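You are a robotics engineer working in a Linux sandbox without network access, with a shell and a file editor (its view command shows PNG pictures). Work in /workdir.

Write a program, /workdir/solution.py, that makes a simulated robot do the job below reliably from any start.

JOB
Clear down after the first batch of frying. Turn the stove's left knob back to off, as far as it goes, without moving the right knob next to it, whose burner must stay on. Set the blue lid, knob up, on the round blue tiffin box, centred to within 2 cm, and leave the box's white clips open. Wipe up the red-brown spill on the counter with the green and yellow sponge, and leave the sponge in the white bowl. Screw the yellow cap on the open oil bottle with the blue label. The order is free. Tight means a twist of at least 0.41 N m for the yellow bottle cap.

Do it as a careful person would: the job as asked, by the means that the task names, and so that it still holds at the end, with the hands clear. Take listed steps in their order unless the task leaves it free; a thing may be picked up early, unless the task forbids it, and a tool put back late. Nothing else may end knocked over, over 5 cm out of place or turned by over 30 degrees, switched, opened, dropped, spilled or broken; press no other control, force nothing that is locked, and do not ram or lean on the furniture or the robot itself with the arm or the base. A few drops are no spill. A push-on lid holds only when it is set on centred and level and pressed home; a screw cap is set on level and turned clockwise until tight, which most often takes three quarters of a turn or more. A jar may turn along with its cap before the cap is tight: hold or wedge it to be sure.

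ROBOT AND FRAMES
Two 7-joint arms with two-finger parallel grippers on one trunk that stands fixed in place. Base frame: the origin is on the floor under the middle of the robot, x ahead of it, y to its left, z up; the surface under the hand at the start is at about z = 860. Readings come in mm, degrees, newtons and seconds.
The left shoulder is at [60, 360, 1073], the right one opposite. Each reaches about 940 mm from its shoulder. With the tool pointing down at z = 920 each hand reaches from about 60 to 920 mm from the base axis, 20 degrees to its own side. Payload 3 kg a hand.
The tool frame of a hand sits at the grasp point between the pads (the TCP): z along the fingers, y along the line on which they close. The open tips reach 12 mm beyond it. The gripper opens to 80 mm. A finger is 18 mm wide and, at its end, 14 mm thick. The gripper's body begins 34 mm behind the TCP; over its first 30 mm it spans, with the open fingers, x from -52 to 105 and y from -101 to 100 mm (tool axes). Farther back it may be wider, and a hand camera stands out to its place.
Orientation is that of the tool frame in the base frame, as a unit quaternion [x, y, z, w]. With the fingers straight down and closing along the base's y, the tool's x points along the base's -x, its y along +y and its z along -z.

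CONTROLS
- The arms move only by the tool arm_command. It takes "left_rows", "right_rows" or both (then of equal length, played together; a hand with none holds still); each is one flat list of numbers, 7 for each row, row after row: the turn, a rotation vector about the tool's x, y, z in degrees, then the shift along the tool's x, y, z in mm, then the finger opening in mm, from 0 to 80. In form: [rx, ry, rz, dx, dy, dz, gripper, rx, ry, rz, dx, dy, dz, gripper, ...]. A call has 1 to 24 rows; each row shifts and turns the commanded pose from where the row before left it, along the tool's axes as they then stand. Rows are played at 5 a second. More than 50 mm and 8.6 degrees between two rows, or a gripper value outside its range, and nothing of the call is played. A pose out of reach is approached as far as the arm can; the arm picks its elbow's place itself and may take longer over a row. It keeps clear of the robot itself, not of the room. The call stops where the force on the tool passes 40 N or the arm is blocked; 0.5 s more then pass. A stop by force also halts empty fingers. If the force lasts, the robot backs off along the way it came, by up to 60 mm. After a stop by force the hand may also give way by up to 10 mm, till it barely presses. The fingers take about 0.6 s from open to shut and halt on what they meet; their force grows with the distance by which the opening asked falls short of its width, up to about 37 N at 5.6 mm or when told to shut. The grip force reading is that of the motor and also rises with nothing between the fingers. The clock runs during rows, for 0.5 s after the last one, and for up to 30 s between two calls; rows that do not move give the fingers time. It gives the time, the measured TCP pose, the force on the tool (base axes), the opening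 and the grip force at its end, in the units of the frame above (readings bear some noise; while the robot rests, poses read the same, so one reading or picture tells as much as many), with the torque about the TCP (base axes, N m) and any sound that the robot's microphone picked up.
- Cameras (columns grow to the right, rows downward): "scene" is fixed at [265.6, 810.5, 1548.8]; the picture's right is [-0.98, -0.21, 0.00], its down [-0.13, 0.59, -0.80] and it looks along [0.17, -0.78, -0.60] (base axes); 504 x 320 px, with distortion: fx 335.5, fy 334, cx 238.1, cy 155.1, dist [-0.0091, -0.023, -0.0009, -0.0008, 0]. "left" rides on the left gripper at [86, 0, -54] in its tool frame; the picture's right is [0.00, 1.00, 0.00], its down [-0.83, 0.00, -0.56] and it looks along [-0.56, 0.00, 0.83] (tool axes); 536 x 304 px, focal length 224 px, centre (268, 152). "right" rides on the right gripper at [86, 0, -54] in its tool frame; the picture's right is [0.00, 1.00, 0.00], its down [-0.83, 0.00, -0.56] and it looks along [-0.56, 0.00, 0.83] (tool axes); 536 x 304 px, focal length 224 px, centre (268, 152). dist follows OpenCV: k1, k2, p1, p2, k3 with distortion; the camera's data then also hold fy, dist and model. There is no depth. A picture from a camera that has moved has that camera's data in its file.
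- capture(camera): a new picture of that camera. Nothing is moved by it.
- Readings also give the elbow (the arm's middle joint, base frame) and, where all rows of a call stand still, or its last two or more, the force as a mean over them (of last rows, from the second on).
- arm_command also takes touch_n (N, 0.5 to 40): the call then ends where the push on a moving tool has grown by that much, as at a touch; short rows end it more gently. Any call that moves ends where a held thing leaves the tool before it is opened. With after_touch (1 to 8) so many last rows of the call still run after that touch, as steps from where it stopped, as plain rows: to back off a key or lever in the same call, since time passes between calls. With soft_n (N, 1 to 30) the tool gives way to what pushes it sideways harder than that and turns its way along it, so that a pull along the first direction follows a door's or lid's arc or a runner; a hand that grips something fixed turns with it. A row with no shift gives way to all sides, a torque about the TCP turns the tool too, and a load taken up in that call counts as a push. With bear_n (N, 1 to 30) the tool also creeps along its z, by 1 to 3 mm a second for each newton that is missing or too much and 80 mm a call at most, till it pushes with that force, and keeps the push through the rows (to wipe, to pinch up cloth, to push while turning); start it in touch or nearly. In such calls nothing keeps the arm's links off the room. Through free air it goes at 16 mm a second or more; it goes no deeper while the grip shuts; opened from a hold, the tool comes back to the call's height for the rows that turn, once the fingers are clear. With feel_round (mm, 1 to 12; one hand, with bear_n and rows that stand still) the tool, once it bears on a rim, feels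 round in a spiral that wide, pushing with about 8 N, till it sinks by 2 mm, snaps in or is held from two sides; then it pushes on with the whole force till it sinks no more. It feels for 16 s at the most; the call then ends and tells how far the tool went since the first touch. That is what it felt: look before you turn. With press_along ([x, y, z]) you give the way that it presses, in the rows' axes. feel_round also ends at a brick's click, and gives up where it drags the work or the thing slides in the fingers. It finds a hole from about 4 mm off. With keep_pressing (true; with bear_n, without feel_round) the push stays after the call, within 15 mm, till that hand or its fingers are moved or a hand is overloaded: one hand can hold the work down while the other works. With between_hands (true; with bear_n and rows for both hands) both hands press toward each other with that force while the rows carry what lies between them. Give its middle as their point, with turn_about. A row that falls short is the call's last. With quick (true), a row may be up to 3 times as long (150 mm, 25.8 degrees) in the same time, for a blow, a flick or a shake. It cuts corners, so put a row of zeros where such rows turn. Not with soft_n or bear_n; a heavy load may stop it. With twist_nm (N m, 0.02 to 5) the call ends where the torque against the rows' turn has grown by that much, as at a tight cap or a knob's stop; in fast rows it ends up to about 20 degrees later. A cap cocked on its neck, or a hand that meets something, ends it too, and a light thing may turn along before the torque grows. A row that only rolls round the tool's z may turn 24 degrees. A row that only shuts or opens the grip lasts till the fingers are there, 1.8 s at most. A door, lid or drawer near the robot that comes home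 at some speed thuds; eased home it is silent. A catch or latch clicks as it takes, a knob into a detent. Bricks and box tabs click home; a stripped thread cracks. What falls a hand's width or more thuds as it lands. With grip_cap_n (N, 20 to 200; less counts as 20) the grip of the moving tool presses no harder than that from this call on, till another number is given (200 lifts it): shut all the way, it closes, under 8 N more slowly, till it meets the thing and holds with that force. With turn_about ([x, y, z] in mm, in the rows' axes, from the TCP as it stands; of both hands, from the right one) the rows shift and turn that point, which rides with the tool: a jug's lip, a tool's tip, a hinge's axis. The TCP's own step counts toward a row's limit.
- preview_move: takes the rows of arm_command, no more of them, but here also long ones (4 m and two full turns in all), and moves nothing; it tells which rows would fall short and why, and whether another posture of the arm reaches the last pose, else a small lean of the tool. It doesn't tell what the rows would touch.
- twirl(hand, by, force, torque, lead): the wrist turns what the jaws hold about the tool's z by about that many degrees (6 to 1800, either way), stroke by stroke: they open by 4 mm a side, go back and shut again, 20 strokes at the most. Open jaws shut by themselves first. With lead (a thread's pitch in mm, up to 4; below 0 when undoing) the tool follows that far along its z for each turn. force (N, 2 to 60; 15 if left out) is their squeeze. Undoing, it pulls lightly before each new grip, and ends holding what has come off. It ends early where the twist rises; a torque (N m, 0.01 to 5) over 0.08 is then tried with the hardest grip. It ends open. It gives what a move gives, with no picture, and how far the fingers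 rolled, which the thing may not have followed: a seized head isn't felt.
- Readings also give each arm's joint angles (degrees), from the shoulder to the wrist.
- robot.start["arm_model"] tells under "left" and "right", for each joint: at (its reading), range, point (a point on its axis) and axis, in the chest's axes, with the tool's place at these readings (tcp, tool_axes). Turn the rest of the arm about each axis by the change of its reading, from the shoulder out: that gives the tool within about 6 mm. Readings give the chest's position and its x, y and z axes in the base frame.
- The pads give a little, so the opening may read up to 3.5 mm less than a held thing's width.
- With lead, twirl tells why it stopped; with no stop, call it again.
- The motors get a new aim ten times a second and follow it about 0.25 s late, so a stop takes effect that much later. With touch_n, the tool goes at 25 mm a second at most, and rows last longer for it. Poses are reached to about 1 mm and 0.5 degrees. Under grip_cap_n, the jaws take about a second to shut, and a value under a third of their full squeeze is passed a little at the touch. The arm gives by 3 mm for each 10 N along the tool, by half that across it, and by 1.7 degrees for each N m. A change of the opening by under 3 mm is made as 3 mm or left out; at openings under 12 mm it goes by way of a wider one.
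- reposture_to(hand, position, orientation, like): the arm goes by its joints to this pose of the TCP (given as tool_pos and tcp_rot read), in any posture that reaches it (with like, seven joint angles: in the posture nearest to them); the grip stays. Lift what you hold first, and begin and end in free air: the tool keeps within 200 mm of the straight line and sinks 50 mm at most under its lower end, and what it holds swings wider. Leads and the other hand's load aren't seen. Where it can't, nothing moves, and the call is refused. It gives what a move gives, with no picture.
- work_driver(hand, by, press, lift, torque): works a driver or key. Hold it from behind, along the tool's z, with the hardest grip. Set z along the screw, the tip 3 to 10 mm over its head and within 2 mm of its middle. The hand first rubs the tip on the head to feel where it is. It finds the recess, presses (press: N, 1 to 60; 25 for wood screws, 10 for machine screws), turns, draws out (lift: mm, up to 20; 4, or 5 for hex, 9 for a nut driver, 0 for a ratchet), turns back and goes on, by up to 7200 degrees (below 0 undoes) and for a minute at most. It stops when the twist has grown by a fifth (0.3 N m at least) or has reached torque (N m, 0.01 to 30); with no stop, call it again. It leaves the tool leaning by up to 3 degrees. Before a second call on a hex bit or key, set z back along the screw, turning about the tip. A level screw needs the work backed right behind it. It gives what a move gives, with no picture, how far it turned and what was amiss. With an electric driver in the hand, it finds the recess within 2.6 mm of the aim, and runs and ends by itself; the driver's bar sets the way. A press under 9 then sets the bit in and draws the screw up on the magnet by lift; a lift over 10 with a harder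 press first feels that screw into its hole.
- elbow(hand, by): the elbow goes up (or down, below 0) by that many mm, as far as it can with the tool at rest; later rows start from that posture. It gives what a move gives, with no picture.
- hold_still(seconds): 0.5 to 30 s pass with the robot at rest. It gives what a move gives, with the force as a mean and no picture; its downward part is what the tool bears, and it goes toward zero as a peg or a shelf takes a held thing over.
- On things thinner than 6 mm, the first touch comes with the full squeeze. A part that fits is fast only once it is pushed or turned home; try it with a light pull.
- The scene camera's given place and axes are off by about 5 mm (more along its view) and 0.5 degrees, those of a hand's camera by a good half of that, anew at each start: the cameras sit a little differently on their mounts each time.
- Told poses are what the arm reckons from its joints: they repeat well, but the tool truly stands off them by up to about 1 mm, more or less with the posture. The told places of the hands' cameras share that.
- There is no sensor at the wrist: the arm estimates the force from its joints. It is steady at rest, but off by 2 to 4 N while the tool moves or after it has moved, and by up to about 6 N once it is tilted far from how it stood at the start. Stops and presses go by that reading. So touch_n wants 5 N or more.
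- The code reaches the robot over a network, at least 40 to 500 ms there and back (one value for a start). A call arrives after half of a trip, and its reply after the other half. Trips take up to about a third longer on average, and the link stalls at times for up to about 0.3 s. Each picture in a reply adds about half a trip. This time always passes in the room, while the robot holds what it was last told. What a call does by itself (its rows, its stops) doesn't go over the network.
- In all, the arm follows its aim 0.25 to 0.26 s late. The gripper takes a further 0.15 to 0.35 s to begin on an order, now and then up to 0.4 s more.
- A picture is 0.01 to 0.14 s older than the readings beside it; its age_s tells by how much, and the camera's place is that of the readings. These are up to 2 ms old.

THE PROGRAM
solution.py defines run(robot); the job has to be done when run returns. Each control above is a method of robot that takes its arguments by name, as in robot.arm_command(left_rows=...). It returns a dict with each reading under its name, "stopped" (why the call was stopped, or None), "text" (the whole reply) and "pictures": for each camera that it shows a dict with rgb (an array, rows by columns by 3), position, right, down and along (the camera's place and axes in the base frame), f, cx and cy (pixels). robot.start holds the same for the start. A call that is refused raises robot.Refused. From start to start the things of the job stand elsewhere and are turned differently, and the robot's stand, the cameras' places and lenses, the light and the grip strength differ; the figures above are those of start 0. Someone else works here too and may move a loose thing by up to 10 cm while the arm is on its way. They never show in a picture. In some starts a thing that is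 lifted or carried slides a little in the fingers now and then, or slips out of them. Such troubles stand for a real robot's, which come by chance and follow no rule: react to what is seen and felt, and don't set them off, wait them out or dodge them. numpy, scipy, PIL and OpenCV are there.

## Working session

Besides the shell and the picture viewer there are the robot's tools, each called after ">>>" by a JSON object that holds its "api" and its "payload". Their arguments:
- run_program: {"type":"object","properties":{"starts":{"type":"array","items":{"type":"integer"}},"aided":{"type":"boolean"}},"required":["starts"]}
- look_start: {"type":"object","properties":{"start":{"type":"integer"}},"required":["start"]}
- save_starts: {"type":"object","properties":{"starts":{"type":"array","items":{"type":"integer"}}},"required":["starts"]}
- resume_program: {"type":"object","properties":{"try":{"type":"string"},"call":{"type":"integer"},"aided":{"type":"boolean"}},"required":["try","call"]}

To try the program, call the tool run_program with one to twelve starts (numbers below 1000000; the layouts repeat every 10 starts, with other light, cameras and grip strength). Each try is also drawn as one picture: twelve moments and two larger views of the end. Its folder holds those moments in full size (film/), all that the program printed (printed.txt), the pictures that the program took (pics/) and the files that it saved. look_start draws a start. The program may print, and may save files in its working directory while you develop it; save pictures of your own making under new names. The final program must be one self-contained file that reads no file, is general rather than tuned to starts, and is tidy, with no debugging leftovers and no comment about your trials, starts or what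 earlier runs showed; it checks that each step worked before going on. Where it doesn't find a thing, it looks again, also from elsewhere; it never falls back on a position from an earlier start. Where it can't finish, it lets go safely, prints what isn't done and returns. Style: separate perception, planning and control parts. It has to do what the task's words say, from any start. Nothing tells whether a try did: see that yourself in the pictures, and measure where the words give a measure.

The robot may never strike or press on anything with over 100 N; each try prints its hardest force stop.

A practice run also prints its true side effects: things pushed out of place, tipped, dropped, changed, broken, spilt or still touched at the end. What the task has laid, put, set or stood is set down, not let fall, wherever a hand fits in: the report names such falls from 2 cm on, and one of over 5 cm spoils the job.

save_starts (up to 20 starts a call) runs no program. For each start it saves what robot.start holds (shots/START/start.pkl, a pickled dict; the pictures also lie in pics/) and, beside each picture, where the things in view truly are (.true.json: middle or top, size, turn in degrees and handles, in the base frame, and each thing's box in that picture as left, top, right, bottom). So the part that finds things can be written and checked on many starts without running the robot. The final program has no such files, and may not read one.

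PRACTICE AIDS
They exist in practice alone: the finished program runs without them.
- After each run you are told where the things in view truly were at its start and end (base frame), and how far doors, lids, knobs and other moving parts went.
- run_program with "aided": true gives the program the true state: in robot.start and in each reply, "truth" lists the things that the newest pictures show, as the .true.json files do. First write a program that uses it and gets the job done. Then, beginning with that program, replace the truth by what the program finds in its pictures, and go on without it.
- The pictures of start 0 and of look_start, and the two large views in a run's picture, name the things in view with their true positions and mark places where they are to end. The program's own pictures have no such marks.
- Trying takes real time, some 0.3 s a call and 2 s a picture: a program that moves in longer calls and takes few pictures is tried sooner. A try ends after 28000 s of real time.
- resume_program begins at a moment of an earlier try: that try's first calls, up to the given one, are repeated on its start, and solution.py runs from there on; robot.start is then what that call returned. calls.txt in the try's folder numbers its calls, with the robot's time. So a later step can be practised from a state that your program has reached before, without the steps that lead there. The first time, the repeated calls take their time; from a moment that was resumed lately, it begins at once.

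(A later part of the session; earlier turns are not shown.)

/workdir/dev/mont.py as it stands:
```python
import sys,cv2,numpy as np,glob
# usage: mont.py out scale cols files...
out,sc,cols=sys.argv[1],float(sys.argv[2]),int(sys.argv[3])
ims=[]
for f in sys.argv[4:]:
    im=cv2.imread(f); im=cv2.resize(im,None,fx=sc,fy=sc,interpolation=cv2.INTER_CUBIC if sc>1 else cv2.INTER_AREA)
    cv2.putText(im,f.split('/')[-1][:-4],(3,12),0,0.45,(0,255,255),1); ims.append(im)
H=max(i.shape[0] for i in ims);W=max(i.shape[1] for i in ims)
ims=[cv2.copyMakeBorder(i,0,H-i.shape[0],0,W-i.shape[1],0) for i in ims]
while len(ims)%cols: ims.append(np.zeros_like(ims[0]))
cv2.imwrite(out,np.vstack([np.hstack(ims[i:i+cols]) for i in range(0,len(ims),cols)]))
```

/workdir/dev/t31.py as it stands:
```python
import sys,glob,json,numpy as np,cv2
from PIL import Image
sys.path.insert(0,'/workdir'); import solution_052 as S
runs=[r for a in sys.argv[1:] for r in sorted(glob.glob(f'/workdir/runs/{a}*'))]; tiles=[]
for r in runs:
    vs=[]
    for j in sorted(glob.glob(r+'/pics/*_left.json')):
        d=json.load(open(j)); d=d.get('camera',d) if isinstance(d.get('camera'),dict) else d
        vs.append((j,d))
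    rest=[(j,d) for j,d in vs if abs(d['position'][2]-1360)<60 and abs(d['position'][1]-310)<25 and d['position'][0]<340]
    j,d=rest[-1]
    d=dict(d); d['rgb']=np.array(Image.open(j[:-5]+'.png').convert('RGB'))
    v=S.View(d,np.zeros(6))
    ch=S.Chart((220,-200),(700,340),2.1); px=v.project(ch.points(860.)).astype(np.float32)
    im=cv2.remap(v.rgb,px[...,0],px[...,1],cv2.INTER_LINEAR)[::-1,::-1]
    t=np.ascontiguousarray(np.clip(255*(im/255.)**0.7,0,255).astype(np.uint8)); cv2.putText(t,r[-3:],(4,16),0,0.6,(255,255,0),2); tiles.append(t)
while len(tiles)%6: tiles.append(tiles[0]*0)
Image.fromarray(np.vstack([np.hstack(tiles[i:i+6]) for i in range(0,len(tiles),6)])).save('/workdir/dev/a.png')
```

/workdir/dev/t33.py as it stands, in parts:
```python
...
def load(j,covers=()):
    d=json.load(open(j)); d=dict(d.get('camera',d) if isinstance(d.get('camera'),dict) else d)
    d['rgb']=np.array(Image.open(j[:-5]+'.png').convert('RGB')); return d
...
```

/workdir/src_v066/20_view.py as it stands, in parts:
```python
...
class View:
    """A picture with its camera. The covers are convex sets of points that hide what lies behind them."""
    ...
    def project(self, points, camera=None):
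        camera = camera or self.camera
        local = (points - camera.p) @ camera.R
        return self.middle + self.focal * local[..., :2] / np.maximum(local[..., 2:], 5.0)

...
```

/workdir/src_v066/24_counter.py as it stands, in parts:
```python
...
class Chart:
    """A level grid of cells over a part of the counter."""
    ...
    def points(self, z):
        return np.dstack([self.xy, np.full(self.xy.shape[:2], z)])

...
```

```bash
cd /workdir && python dev/t31.py 076 && cat src/60_steps.py
```

```text
# ======================================================================================
# The job: its steps
# ======================================================================================

CAP_TORQUE, CAP_LEAD = 0.65, 3.5
WIPING_FORCE = 6.0
ONE_DROP, FEW_DROPS = 20, 70  # In cells of the map of stains.
LEAST_KNOB_MERIT, LEAST_WIPING_MERIT, LEAST_GRASP_MERIT, LEAST_HOLD_MERIT = 6.0, -26.0, -10.0, 0.0
ATTEMPTS = 7


def find_knob(worker, arm):
    """Looks along the back of the counter for the stove's panel. Gives the views that show it."""
    scene, views = worker.scene, []
    for x, y in ((690, 200), (690, 40), (620, -100), (740, 120), (600, 330)):
        plan = worker.planner.reach(arm, Pose(np.array([x, y, scene.counter + CRUISE]), facing(0, 25)))
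        if plan:
            worker.go(arm, plan)
            views.append(arm.view())
            scene.knob = find_left_knob(views[-3:], scene.counter) if len(views) > 1 else None
            if scene.knob is not None:
                return views[-3:]
    raise Trouble("the stove's knobs are not to be seen")


def sweep_bar(arm, knob, R, angle):
    """Feels for the front of the bar, then gets a fingertip behind its upper end and pushes that over and down.
    Tells whether the knob came up against its stop."""
    def place(ahead, right, up):
        return knob_pose(knob, R, arm.opening, ahead, right, up)

    arm.settle(place(-14, 0, 0), step=12)
    if not arm.touch(place(10, 0, 0), 0.6):
        return False
    front = arm.pose.p[0] - place(0, 0, 0).p[0]
    behind_bar = 17.5 * heading(175 - angle)
    arm.move(place(front - 5, 0, 0), step=5)
    arm.settle(place(front - 5, *behind_bar), step=8)
    stopped = False
    if not (arm.touch(place(front + 3.5, *behind_bar), 2, force=10) or arm.touch(place(front + 3.5, 15, 10), 2.5, force=18)):
        end = place(front + 3.5, 15, -12)
        stopped = arm.touch(end, 1.0, force=14) or distance(arm.pose.p, end.p) > 4
    # Drawn back along the knob's axis, the finger cannot drag the bar off its stop.
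    arm.play([shifted(arm.aim, -8 * X), shifted(arm.aim, 10 * Z - 18 * X)], 2)
    return stopped


def turn_knob_off(worker):
    scene, arm = worker.scene, worker.arms[0]
    worker.survey()
    views = find_knob(worker, arm)
    worker.make_way(lambda planner: margin_of(planner.knob(arm, scene.knob)[:1], LEAST_KNOB_MERIT))
    plan, gap = worker.planner.knob(arm, scene.knob)
    worker.go(arm, plan)
    arm.grip(gap)
    before = plan.poses[1]
    arm.move(before, step=25)
    arm.way_out, at_stop = before, False
    for attempt in range(4):
        view = arm.view()
        knob = find_left_knob([views[0], views[-1], view, view], scene.counter, scene.knob)
        if knob is None:
            raise Trouble("the knobs do not show from close by")
        scene.knob = knob
        angle = bar_angle(view, knob)
        if at_stop and abs(angle - BAR_AT_OFF) < 7:
            return
        if attempt < 3:
            at_stop = sweep_bar(arm, knob, before.R, angle)
            arm.move(before, step=15)
    raise Trouble("the knob's bar does not point to off")


def rub(arm, over_landing, dabs, laps, lowest):
    """Dabs, so that the liquid is soaked up rather than pushed about, then rubs round.
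    The sponge creeps up in the fingers as it is pressed on, so they are kept from going under lowest."""
    def press(poses):
        bearing_down = {"bear_n": WIPING_FORCE} if arm.pose.p[2] > lowest + 1.5 else {}
        arm.play([Pose(at(pose.p, max(arm.aim.p[2], lowest)), pose.R) for pose in poses], 12, **bearing_down)

    def skim_to(pose):
        arm.move(*(Pose(at(p, level + 8), pose.R) for p in (arm.aim.p, pose.p)), step=12)

    level = dabs[0].p[2]
    for dab in dabs:
        skim_to(dab)
        if arm.touch(shifted(dab, -2 * Z), 2.5, force=10) and arm.pose.p[2] > level + 4:
            raise Trouble("the sponge met something above the counter")
        press([dab] * 8)
    for first in range(0, len(laps), 9):
        press(laps[first:first + 9])
    arm.load = slid(arm.load, max(level - 3 - arm.pose.p[2], 0))
    skim_to(over_landing)
    arm.move(over_landing, step=15)


def make_room_to_wipe(worker, stains):
    def at_stains(planner):
        return margin_of([planner.wipe(arm, stains) for arm in worker.arms], LEAST_WIPING_MERIT)

    def at_sponge(planner):
        return margin_of([planner.grasp(arm, planner.scene.things["sponge"]) for arm in worker.arms], LEAST_GRASP_MERIT)

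    for name in ("sponge", "bowl", "box"):
        worker.locate(name)
    worker.make_way(at_stains)
    worker.make_way(lambda planner: min(at_stains(planner), at_sponge(planner)))


def wipe_spill(worker):
    scene, planner = worker.scene, worker.planner

    def stains_in(views):
        return find_stains(views, scene.spill, scene.counter, scene.things.values())

    if not scene.rubbed:
        scene.spill = worker.search(lambda views: find_spill(views, scene.counter, scene.things.values()), "spill")
    stains = worker.search(stains_in, "spill")
    if not scene.rubbed and len(stains) <= FEW_DROPS:
        stains = np.array([scene.spill + size * heading(a) for size in (15, 30) for a in range(0, 360, 6)])
    if len(stains) <= ONE_DROP:
        return
    make_room_to_wipe(worker, stains)
    arm = planner.wiper(worker.arms, stains)
    lowest = scene.counter + 15
    for _ in range(5):
        if not arm or len(stains) <= ONE_DROP:
            break
        worker.fetch(arm, "sponge")
        worker.recognise([arm.other.view()])
        plan = planner.wipe(arm, stains)
        if plan is None or plan.poses[-1].p[2] < lowest + 4:
            break
        worker.go(arm, plan)
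        scene.rubbed = True
        rub(arm, plan.poses[0], plan.poses[1:-len(LAPS)], plan.poses[-len(LAPS):], lowest)
        above, views = planner.overhead(load_pose(arm.load, at(scene.spill, scene.counter), arm.aim.R), 15), []
        for ahead in (25, -70):
            arm.move(Pose(at(arm.aim.p, above.p[2]), above.R), shifted(above, ahead * above.R[:, 0]))
            views.append(arm.view())
        stains = stains_in(views)
        if stains is None:
            stains = worker.search(stains_in, "spill")
    if len(stains) > FEW_DROPS:
        raise Trouble("stains are left on the counter")


def stow_sponge(worker):
    scene, planner = worker.scene, worker.planner
    views = [] if any(arm.load for arm in worker.arms) else worker.survey()
    arm = nearest(worker.arms, worker.locate("bowl").p)
    if not views or not lies_in_bowl(views[worker.arms.index(arm)], scene.things["bowl"]):
        worker.fetch(arm, "sponge")
        pose = worker.bring(arm, "bowl", lambda bowl: planner.put_in_bowl(arm, bowl))
        arm.move(shifted(pose, 25 * Z), step=15)
        if arm.touch(pose, 2.5) and arm.pose.p[2] > pose.p[2] + 14:
            raise Trouble("the sponge met something above its place in the bowl")
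        worker.let_go(arm)
        del scene.things["sponge"]
        arm.move(shifted(arm.aim, 80 * Z))
        if not lies_in_bowl(arm.view(), scene.things["bowl"]):
            raise Trouble("the sponge is not in the bowl")
    scene.put_away("sponge")


def seat_cap(worker, arm, bottle):
    """Sets the held cap on the neck, feeling round for it if it lands on the rim."""
    across, along = arm.other.pose.R.T[1:] * (1, 1, 0)
    for aside in (0 * along, 4.5 * along, -4.5 * along, 4.5 * across, -4.5 * across):
        worker.check_load(arm)
        seated = load_pose(arm.load, bottle.p + CAP_SEAT * Z + aside, arm.aim.R)
        arm.settle(shifted(seated, 22 * Z), step=10)
        if arm.touch(shifted(seated, -8 * Z), 1.0):
            if arm.pose.p[2] > seated.p[2] + 4.5:
                arm.stay(4, bear_n=10, feel_round=6)
            if arm.pose.p[2] < seated.p[2] + 4.5:
                return
        arm.move(Pose(at(arm.aim.p, seated.p[2] + 40), arm.aim.R), step=8)
    raise Trouble("the cap does not go onto the neck")


def screw_cap_on(worker):
    scene, planner = worker.scene, worker.planner

    def holds(planner):
        return [planner.grasp(arm, planner.scene.things["bottle"]) for arm in worker.arms]

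    worker.survey()
    worker.locate("bottle")
    worker.make_way(lambda planner: margin_of(holds(planner), LEAST_HOLD_MERIT))
    by_left, by_right = map(merit_of, holds(planner))
    holder, arm = worker.arms if by_left >= min(by_right, LEAST_HOLD_MERIT) else worker.arms[::-1]
    worker.fetch(arm, "cap")
    worker.rest(arm)
    worker.take_hold(holder, "bottle")
    holder.park()
    bottle = scene.things["bottle"]
    worker.go(arm, planner.put(arm, bottle.p + NECK_TOP * Z, ("bottle",), hover=40))
    seat_cap(worker, arm, bottle)
    cap = arm.pose.p + arm.pose.R @ arm.load.offset
    arm.release(48)
    arm.settle(Pose(cap + GRIPS["cap"].height * Z, arm.aim.R), step=3)
    total, tight = 0.0, False
    for _ in range(3):
        rolled, tight = arm.twirl(720, CAP_LEAD, CAP_TORQUE)
        total += rolled
        if tight:
            break
    arm.grip(60)
    arm.move(shifted(arm.aim, 60 * Z), step=15)
    holder.ease_open(GRIPS["bottle"].wide)
    if not tight or total < 180:
        raise Trouble("the cap did not screw down")
    scene.put_away("cap")


def put_back(worker):
    for name, home in reversed(worker.scene.homes.items()):
        worker.survey()
        if distance(worker.locate(name).p, home) > 20:
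            worker.slide(name, home)


def inspect_lid(worker, arm, views):
    """A lid that is close to the box, or does not show lying flat, may be leaning on it."""
    scene, box, lid = worker.scene, worker.scene.things["box"], worker.scene.things.get("lid")
    if not lid or distance(lid.p[:2], box.p[:2]) < radius_of("box") + radius_of("lid") + 20:
        views = views + worker.views_from(arm, worker.planner.views_of_sides(arm, box))
        scene.things.pop("lid", None)
        if leaning := find_leaning_lid(views, box):
            scene.note(leaning)
        else:
            worker.recognise(views, ["lid"])


def close_box(worker):
    scene, planner = worker.scene, worker.planner
    views = worker.survey()
    arm = nearest(worker.arms, worker.locate("box").p)
    inspect_lid(worker, arm, views)
    # The lid hides the box from the hand that carries it, so the box is measured first.
    worker.go(arm, planner.view_over(arm, scene.things["box"]))
    worker.look(arm, "box")
    seat = scene.things["box"].p + LID_SEAT * Z
    worker.fetch(arm, "lid", upright=False)
    worker.go(arm, planner.put(arm, seat, ("box",), hover=110))
    worker.recognise([arm.other.view()])
    if distance(scene.things["box"].p[:2], seat[:2]) > 12:
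        raise Trouble("the box has been moved")
    worker.check_load(arm)
    high = worker.lower(arm, load_pose(arm.load, seat, arm.aim.R))
    if high is None or high > 17:
        raise Trouble("the lid does not meet the box where it should")
    worker.let_go(arm)
    arm.move(shifted(arm.aim, 50 * Z))
    seen = worker.look(arm, "lid")
    if not seen or distance(seen.thing.p, seat) > 9:
        raise Trouble("the lid does not sit in the middle of the box")


def inspect_clips(worker):
    """Looks at the box from all round. Gives the directions of the clips that have been raised."""
    views = worker.survey()
    box = worker.locate("box")
    arm = nearest(worker.arms, box.p)
    return raised_clips(views + worker.views_from(arm, worker.planner.views_of_sides(arm, box)), box)


def open_clips(worker):
    raised = inspect_clips(worker)
    for toward in raised:
        plans = {arm: worker.planner.press_clip(arm, worker.locate("box"), toward) for arm in worker.arms}
        arm = max(plans, key=lambda arm: merit_of(plans[arm]))
        worker.go(arm, plans[arm])
        _, over, *arc = plans[arm].poses
        arm.grip(0)
        arm.settle(over)
        arm.play(arc, 3.5, touch_n=10)
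        worker.rest(arm)
    if raised and inspect_clips(worker):
        raise Trouble("a clip is still raised")


STEPS = [("calibrate the hand cameras", Worker.calibrate_cameras),
         ("turn the left knob off", turn_knob_off),
         ("wipe up the spill", wipe_spill),
         ("leave the sponge in the bowl", stow_sponge),
         ("screw the cap on the oil bottle", screw_cap_on),
         ("put back what was in the way", put_back),
         ("set the lid on the box", close_box),
         ("leave the box's clips open", open_clips)]


def run(robot):
    worker = Worker(robot)
    for what, step in STEPS:
        for _ in range(ATTEMPTS):
            try:
                step(worker)
            except Trouble as trouble:
                print(f"Trying to {what}: {trouble}.")
                worker.make_safe()
            else:
                print(f"Done: {what}.")
                break
        else:
            print(f"NOT DONE: {what}.")
    worker.make_safe()
```

View /workdir/dev/a.png

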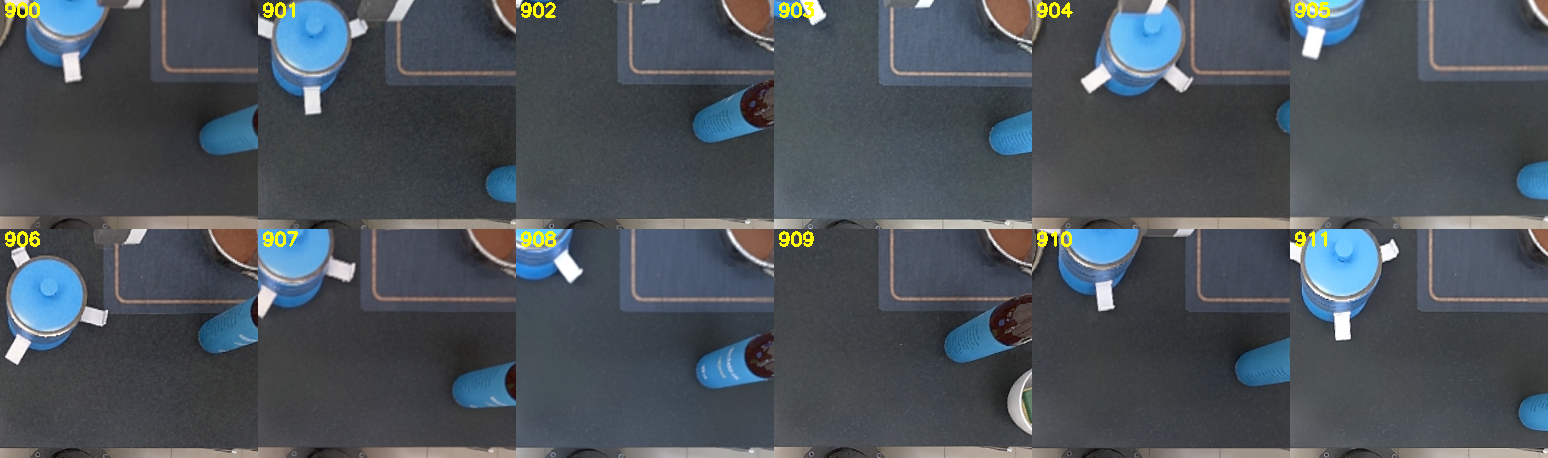

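View /workdir/runs/076_start908/film.png

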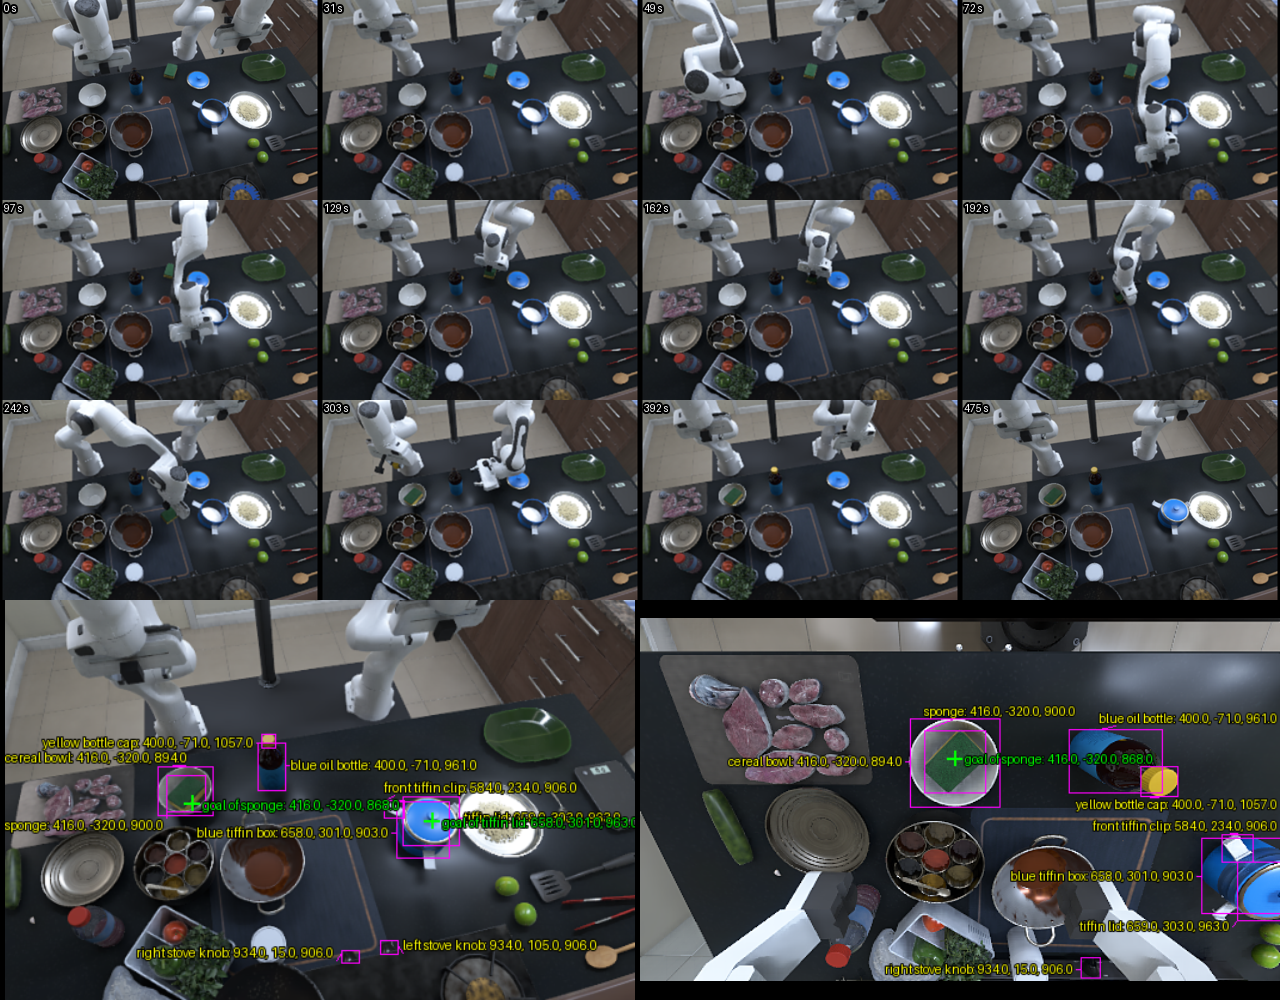

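```bash
cd /workdir && ls runs/076_start908 runs/076_start908/film; grep -i twirl runs/076_start9*/calls.txt | cut -c1-260; grep -n "def twirl" -A22 src/40_control.py; ls runs/076_start908/pics | tail -30
```

```text
runs/076_start908:
calls.txt
film
film.png
pics
printed.txt
solution.py

runs/076_start908/film:
00_0s.png
01_31s.png
02_49s.png
03_72s.png
04_97s.png
05_129s.png
06_162s.png
07_192s.png
08_242s.png
09_303s.png
10_392s.png
11_475s.png
runs/076_start900/calls.txt:186 360.4 s twirl
runs/076_start901/calls.txt:182 367.6 s twirl
runs/076_start902/calls.txt:162 342.4 s twirl
runs/076_start903/calls.txt:159 310.8 s twirl
runs/076_start904/calls.txt:146 287.6 s twirl
runs/076_start905/calls.txt:165 328.5 s twirl
runs/076_start906/calls.txt:140 289.4 s twirl
runs/076_start907/calls.txt:166 354.9 s twirl
runs/076_start908/calls.txt:182 371.1 s twirl
runs/076_start909/calls.txt:166 351.9 s twirl
runs/076_start910/calls.txt:182 421.4 s twirl
runs/076_start911/calls.txt:176 377.3 s twirl
145:    def twirl(self, degrees, lead, torque):
146-        """Turns what is between the fingers. Gives how far they rolled and whether the torque was reached."""
147-        self.load = None
148-        text = self.link.call("twirl", hand=self.hand, by=degrees, force=20, lead=lead, torque=torque)["text"]
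149-        self.aim, self.opening = self.pose, float(np.clip(self.gap, 0, 80))
150-        rolled = re.search(r"fingers rolled: (-?[\d.]+)", text)
151-        return abs(float(rolled.group(1))) if rolled else 0.0, "rose to the torque" in text
152-
153-
254_left.json
254_left.png
256_left.json
256_left.png
258_left.json
258_left.png
264_right.json
264_right.png
265_left.json
265_left.png
272_left.json
272_left.png
275_left.json
275_left.png
276_right.json
276_right.png
278_left.json
278_left.png
280_left.json
280_left.png
282_left.json
282_left.png
284_left.json
284_left.png
286_left.json
286_left.png
288_left.json
288_left.png
291_left.json
291_left.png
```

```bash
cd /workdir && cat src/10_geometry.py src/15_things.py src/40_control.py
```

```text
# ======================================================================================
# Geometry
# ======================================================================================

X, Y, Z = np.eye(3)
HANDS = ("left", "right")
Pose = namedtuple("Pose", "p R")


def unit(v):
    v = np.asarray(v, float)
    return v / np.linalg.norm(v)


def turn(axis, degrees):
    return Rotation.from_rotvec(unit(axis) * np.radians(degrees)).as_matrix()


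def heading(degrees):
    return np.array([np.cos(np.radians(degrees)), np.sin(np.radians(degrees))])


def bearing(v):
    return float(np.degrees(np.arctan2(v[1], v[0])))


def wrap(degrees, period=360.0):
    return (degrees + period / 2) % period - period / 2


def distance(a, b):
    return float(np.linalg.norm(np.subtract(a, b)))


def angle_between(R, other):
    return float(np.degrees(Rotation.from_matrix(R.T @ other).magnitude()))


def at(xy, z):
    return np.array([xy[0], xy[1], z], float)


def facing(yaw=0.0, pitch=0.0, roll=0.0):
    """Tool axes: fingers down with the camera toward the robot, then rolled about the
    fingers, pitched forward and yawed."""
    return turn(Z, yaw) @ turn(Y, -pitch) @ np.diag([-1.0, 1.0, -1.0]) @ turn(Z, roll)


def shifted(pose, by):
    return Pose(pose.p + by, pose.R)


def backed(pose, by):
    return Pose(pose.p - by * pose.R[:, 2], pose.R)


# ======================================================================================
# The things of the job: their shapes, with heights counted from where they stand
# ======================================================================================

Thing = namedtuple("Thing", "name p yaw lean", defaults=(np.zeros(2),))  # The lean is a level rotation vector.
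Shape = namedtuple("Shape", "colour points fill posts")
Post = namedtuple("Post", "radius height out toward", defaults=(0.0, 0.0))


def rings(*profile):
    """Points on level circles, each given by its radius and height."""
    return np.array([[*(r * heading(a)), h] for r, h in profile for a in range(0, 360, 6)])


def box_points(xs, ys, zs, spacing=14.0):
    """Points on the faces of a box."""
    axes = [np.linspace(a, b, 2 + int((b - a) / spacing)) for a, b in (xs, ys, zs)]
    grid = np.stack(np.meshgrid(*axes, indexing="ij"), -1)
    skin = np.ones(grid.shape[:3], bool)
    skin[1:-1, 1:-1, 1:-1] = False
    return grid[skin]


def slab(length, width, height, corner):
    """Points of a block with rounded upright edges."""
    inner = np.array([length / 2 - corner, width / 2 - corner])
    return np.array([[*(inner * np.sign(heading(a)) + corner * heading(a)), h]
                     for h in (0, height) for a in np.arange(7.5, 360, 15)])


CLIPS = np.array([0, 124, 236])      # The directions in which the box's open clips stand out.
CLIP_HINGE = (73.0, 52.0)            # Out and up from the box's foot.
CLIP_SLANTS = np.arange(-13, 90, 6)  # Of a clip over the level, from wide open to shut.
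CLIP_POSTS = [Post(radius, 61, out, clip + aside)
              for clip in CLIPS for radius, out, aside in ((20, 92, 0), (11, 113, -3.5), (11, 113, 3.5))]

# The points span the coloured part, of which at least the share "fill" shows that colour.
# The posts are upright cylinders that together enclose the whole thing.
SHAPES = {
    "box": Shape("blue", rings((68.2, 2), (70.7, 85.3)), 0.05, [Post(70, 86)] + CLIP_POSTS),
    "lid": Shape("blue", rings((61, 10.8)), 0.8, [Post(70, 19), Post(15, 38)]),
    "bottle": Shape("blue", rings((36.4, 7.3), (36.4, 115.6)), 0.7,
                    [Post(36, 135), Post(32, 156), Post(26, 172), Post(17, 207)]),
    "cap": Shape("yellow", rings((16.6, 1), (16.6, 16.4)), 0.75, [Post(17, 17)]),
    "sponge": Shape("sponge", slab(92, 64, 32, 6), 0.75, [Post(37, 32, out) for out in (-22, 0, 22)]),
    "bowl": Shape("white", rings((30, 0), (56, 25), (67, 46), (74.4, 68.2)), 0.88, [Post(75, 68)]),
}


def height_of(name):
    return max(post.height for post in SHAPES[name].posts)


def radius_of(name):
    return max(post.out + post.radius for post in SHAPES[name].posts)


def tipping(thing):
    return Rotation.from_rotvec(at(thing.lean, 0), degrees=True).as_matrix()


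def set_out(points, thing):
    return points @ (tipping(thing) @ turn(Z, thing.yaw)).T + thing.p


def posts_of(thing):
    """The place, radius and top of each post."""
    return [(thing.p[:2] + post.out * heading(thing.yaw + post.toward), post.radius, thing.p[2] + post.height)
            for post in SHAPES[thing.name].posts]


def hulls(thing):
    """Convex sets of points that together enclose the thing."""
    if thing.name == "sponge":
        return [set_out(box_points((-46, 46), (-32, 32), (0, 32)), thing)]
    return [set_out(rings((radius, 0), (radius, height))[::2] + at(out * heading(toward), 0), thing)
            for radius, height, out, toward in SHAPES[thing.name].posts]


def bulk(thing):
    return np.vstack(hulls(thing))


# ======================================================================================
# Control
# ======================================================================================

class Trouble(Exception):
    """A step did not go as planned."""


class Link:
    """The robot and its latest readings."""

    def __init__(self, robot):
        self.robot, self.readings = robot, robot.start

    def call(self, control, **arguments):
        try:
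            self.readings = getattr(self.robot, control)(**arguments)
        except self.robot.Refused as refusal:
            raise Trouble(f"{control} was refused: {refusal}") from refusal
        return self.readings

    def picture(self, camera):
        return self.robot.capture(camera=camera)["pictures"][camera]


class Arm:
    ROWS_PER_CALL, TURN_PER_ROW = 24, 8.0

    def __init__(self, link, hand):
        self.link, self.hand = link, hand
        self.model = ArmModel(link.robot.start, hand)
        self.aim, self.opening = self.pose, 80.0
        self.mount = np.zeros(6)
        self.load = None
        self.way_out = None
        self.other = None
        self.parked = None

    def reading(self, name):
        return self.link.readings[f"{self.hand}_{name}"]

    @property
    def pose(self):
        return Pose(np.array(self.reading("tool_pos"), float), Rotation.from_quat(self.reading("tcp_rot")).as_matrix())

    @property
    def joints(self):
        return np.array(self.reading("joint angles"), float)

    @property
    def gap(self):
        return self.reading("finger_gap")

    def park(self):
        """Marks the room that the arm now takes up as the room that the other one has to keep out of."""
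        self.parked = np.vstack([self.model.links(self.joints), placed(self.model.hand, self.pose)])

    def holds(self, name):
        least, most = GRIPS[name].gaps
        return least < self.gap < most and self.reading("finger_force") > 2.5

    def view(self, of_load=False):
        covers = finger_hulls(self.gap) + ([self.load.points * (1.08, 1.08, 1.25)] if self.load and not of_load else [])
        pose = self.pose
        return View(self.link.picture(self.hand), self.mount, [cover @ pose.R.T + pose.p for cover in covers])

    def rows_through(self, poses, step):
        """Rows from the commanded pose through these, each with the pose that it leads to."""
        now, rows = self.aim, []
        for pose in poses:
            spin = Rotation.from_matrix(now.R.T @ pose.R).as_rotvec(degrees=True)
            count = max(1, int(np.ceil(max(distance(pose.p, now.p) / step, np.linalg.norm(spin) / self.TURN_PER_ROW))))
            shift, rotation = (pose.p - now.p) / count, Rotation.from_rotvec(spin / count, degrees=True).as_matrix()
            for _ in range(count):
                row = [*(spin / count), *(shift @ now.R), self.opening]
                now = Pose(now.p + shift, now.R @ rotation)
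                rows.append((row, now))
        return rows

    def play(self, poses, step, retries=4, **options):
        """Goes through the poses; tells whether it was stopped on the way."""
        rows = self.rows_through(poses, step)
        for first in range(0, len(rows), self.ROWS_PER_CALL):
            batch = rows[first:first + self.ROWS_PER_CALL]
            reply = self.link.call("arm_command", **options,
                                   **{f"{self.hand}_rows": [float(value) for row, _ in batch for value in row]})
            self.aim = batch[-1][1]
            astray = distance(self.aim.p, self.pose.p) > (15 if "bear_n" in options else 8)
            if reply["stopped"] or astray:
                break
        if reply["stopped"] or "bear_n" in options or distance(self.aim.p, self.pose.p) > 2:
            self.aim = self.pose
        if self.load and not self.holds(self.load.name):
            name, self.load = self.load.name, None
            raise Trouble(f"the {name} slipped out of the {self.hand} hand")
        # A soft load that settles in the fingers can pass for one that has left them.
        alarm = re.search(r"row (\d+).*left the tool", str(reply["stopped"]))
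        if alarm and self.load and retries:
            rest = rows[first + min(int(alarm.group(1)), len(batch)) - 1:]
            return self.play([pose for _, pose in rest], step, retries - 1, **options)
        return bool(reply["stopped"]) or astray

    def move(self, *poses, step=None):
        """Goes through the poses in free air."""
        stopped = self.play(poses, step or (25 if self.load else 40))
        if stopped and distance(self.pose.p, poses[-1].p) > 8:
            raise Trouble(f"the {self.hand} hand was stopped short: {self.link.readings['stopped'] or 'out of reach'}")

    def settle(self, pose, step=20):
        """Goes to a pose and takes out what error is left."""
        self.move(pose, step=step)
        if distance(self.pose.p, pose.p) > 0.9:
            self.aim = self.pose
            self.move(pose)

    def touch(self, pose, step, force=6.0):
        """Goes toward a pose until it meets something; tells whether it did."""
        return self.play([pose], step, touch_n=force)

    def stay(self, rows, **options):
        return self.play([self.aim] * rows, 1.0, **options)

    def grip(self, opening, most=200.0):
        self.opening = opening
        self.stay(1, grip_cap_n=most)

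    def release(self, opening):
        self.load = None
        self.grip(opening)

    def ease_open(self, opening):
        """A squeezed thing springs back, and would rock if the fingers did not stay close round it at first."""
        self.grip(opening - 10)
        self.grip(opening)

    def travel(self, pose, joints):
        """Goes by the joints to a pose high over the counter, in the planned posture."""
        self.link.call("reposture_to", hand=self.hand, position=pose.p.tolist(), like=joints.tolist(),
                       orientation=Rotation.from_matrix(pose.R).as_quat().tolist())
        arrived = distance(self.pose.p, pose.p) < 8
        self.aim = pose if arrived else self.pose
        if not arrived:
            raise Trouble(f"the {self.hand} hand did not get to where it was sent")

    def twirl(self, degrees, lead, torque):
        """Turns what is between the fingers. Gives how far they rolled and whether the torque was reached."""
        self.load = None
        text = self.link.call("twirl", hand=self.hand, by=degrees, force=20, lead=lead, torque=torque)["text"]
        self.aim, self.opening = self.pose, float(np.clip(self.gap, 0, 80))
        rolled = re.search(r"fingers rolled: (-?[\d.]+)", text)
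        return abs(float(rolled.group(1))) if rolled else 0.0, "rose to the torque" in text
```

```bash
cd /workdir && python dev/mont.py dev/b.png 1 3 runs/076_start908/pics/{278,280,282,284,286,288}_left.png; python - <<'E'
import sys,glob,json,numpy as np,cv2
from PIL import Image
sys.path.insert(0,'/workdir'); import solution as S
r='/workdir/runs/076_start909'
vs=[]
for j in sorted(glob.glob(r+'/pics/*_left.json')):
    d=json.load(open(j)); d=d.get('camera',d) if isinstance(d.get('camera'),dict) else d
    vs.append((j,d))
rest=[(j,d) for j,d in vs if abs(d['position'][2]-1360)<60 and abs(d['position'][1]-310)<25 and d['position'][0]<340]
ts=[]
for j,d in (rest[0],rest[-1]):
    d=dict(d); d['rgb']=np.array(Image.open(j[:-5]+'.png').convert('RGB'))
    v=S.View(d,np.zeros(6))
    ch=S.Chart((330,-20),(580,230),0.6); px=v.project(ch.points(860.)).astype(np.float32)
    im=cv2.remap(v.rgb,px[...,0],px[...,1],cv2.INTER_LINEAR)[::-1,::-1]
    ts.append(np.clip(255*(im/255.)**0.7,0,255).astype(np.uint8))
Image.fromarray(np.hstack(ts)).save('/workdir/dev/c.png')
E
```

```text
(no output)
```

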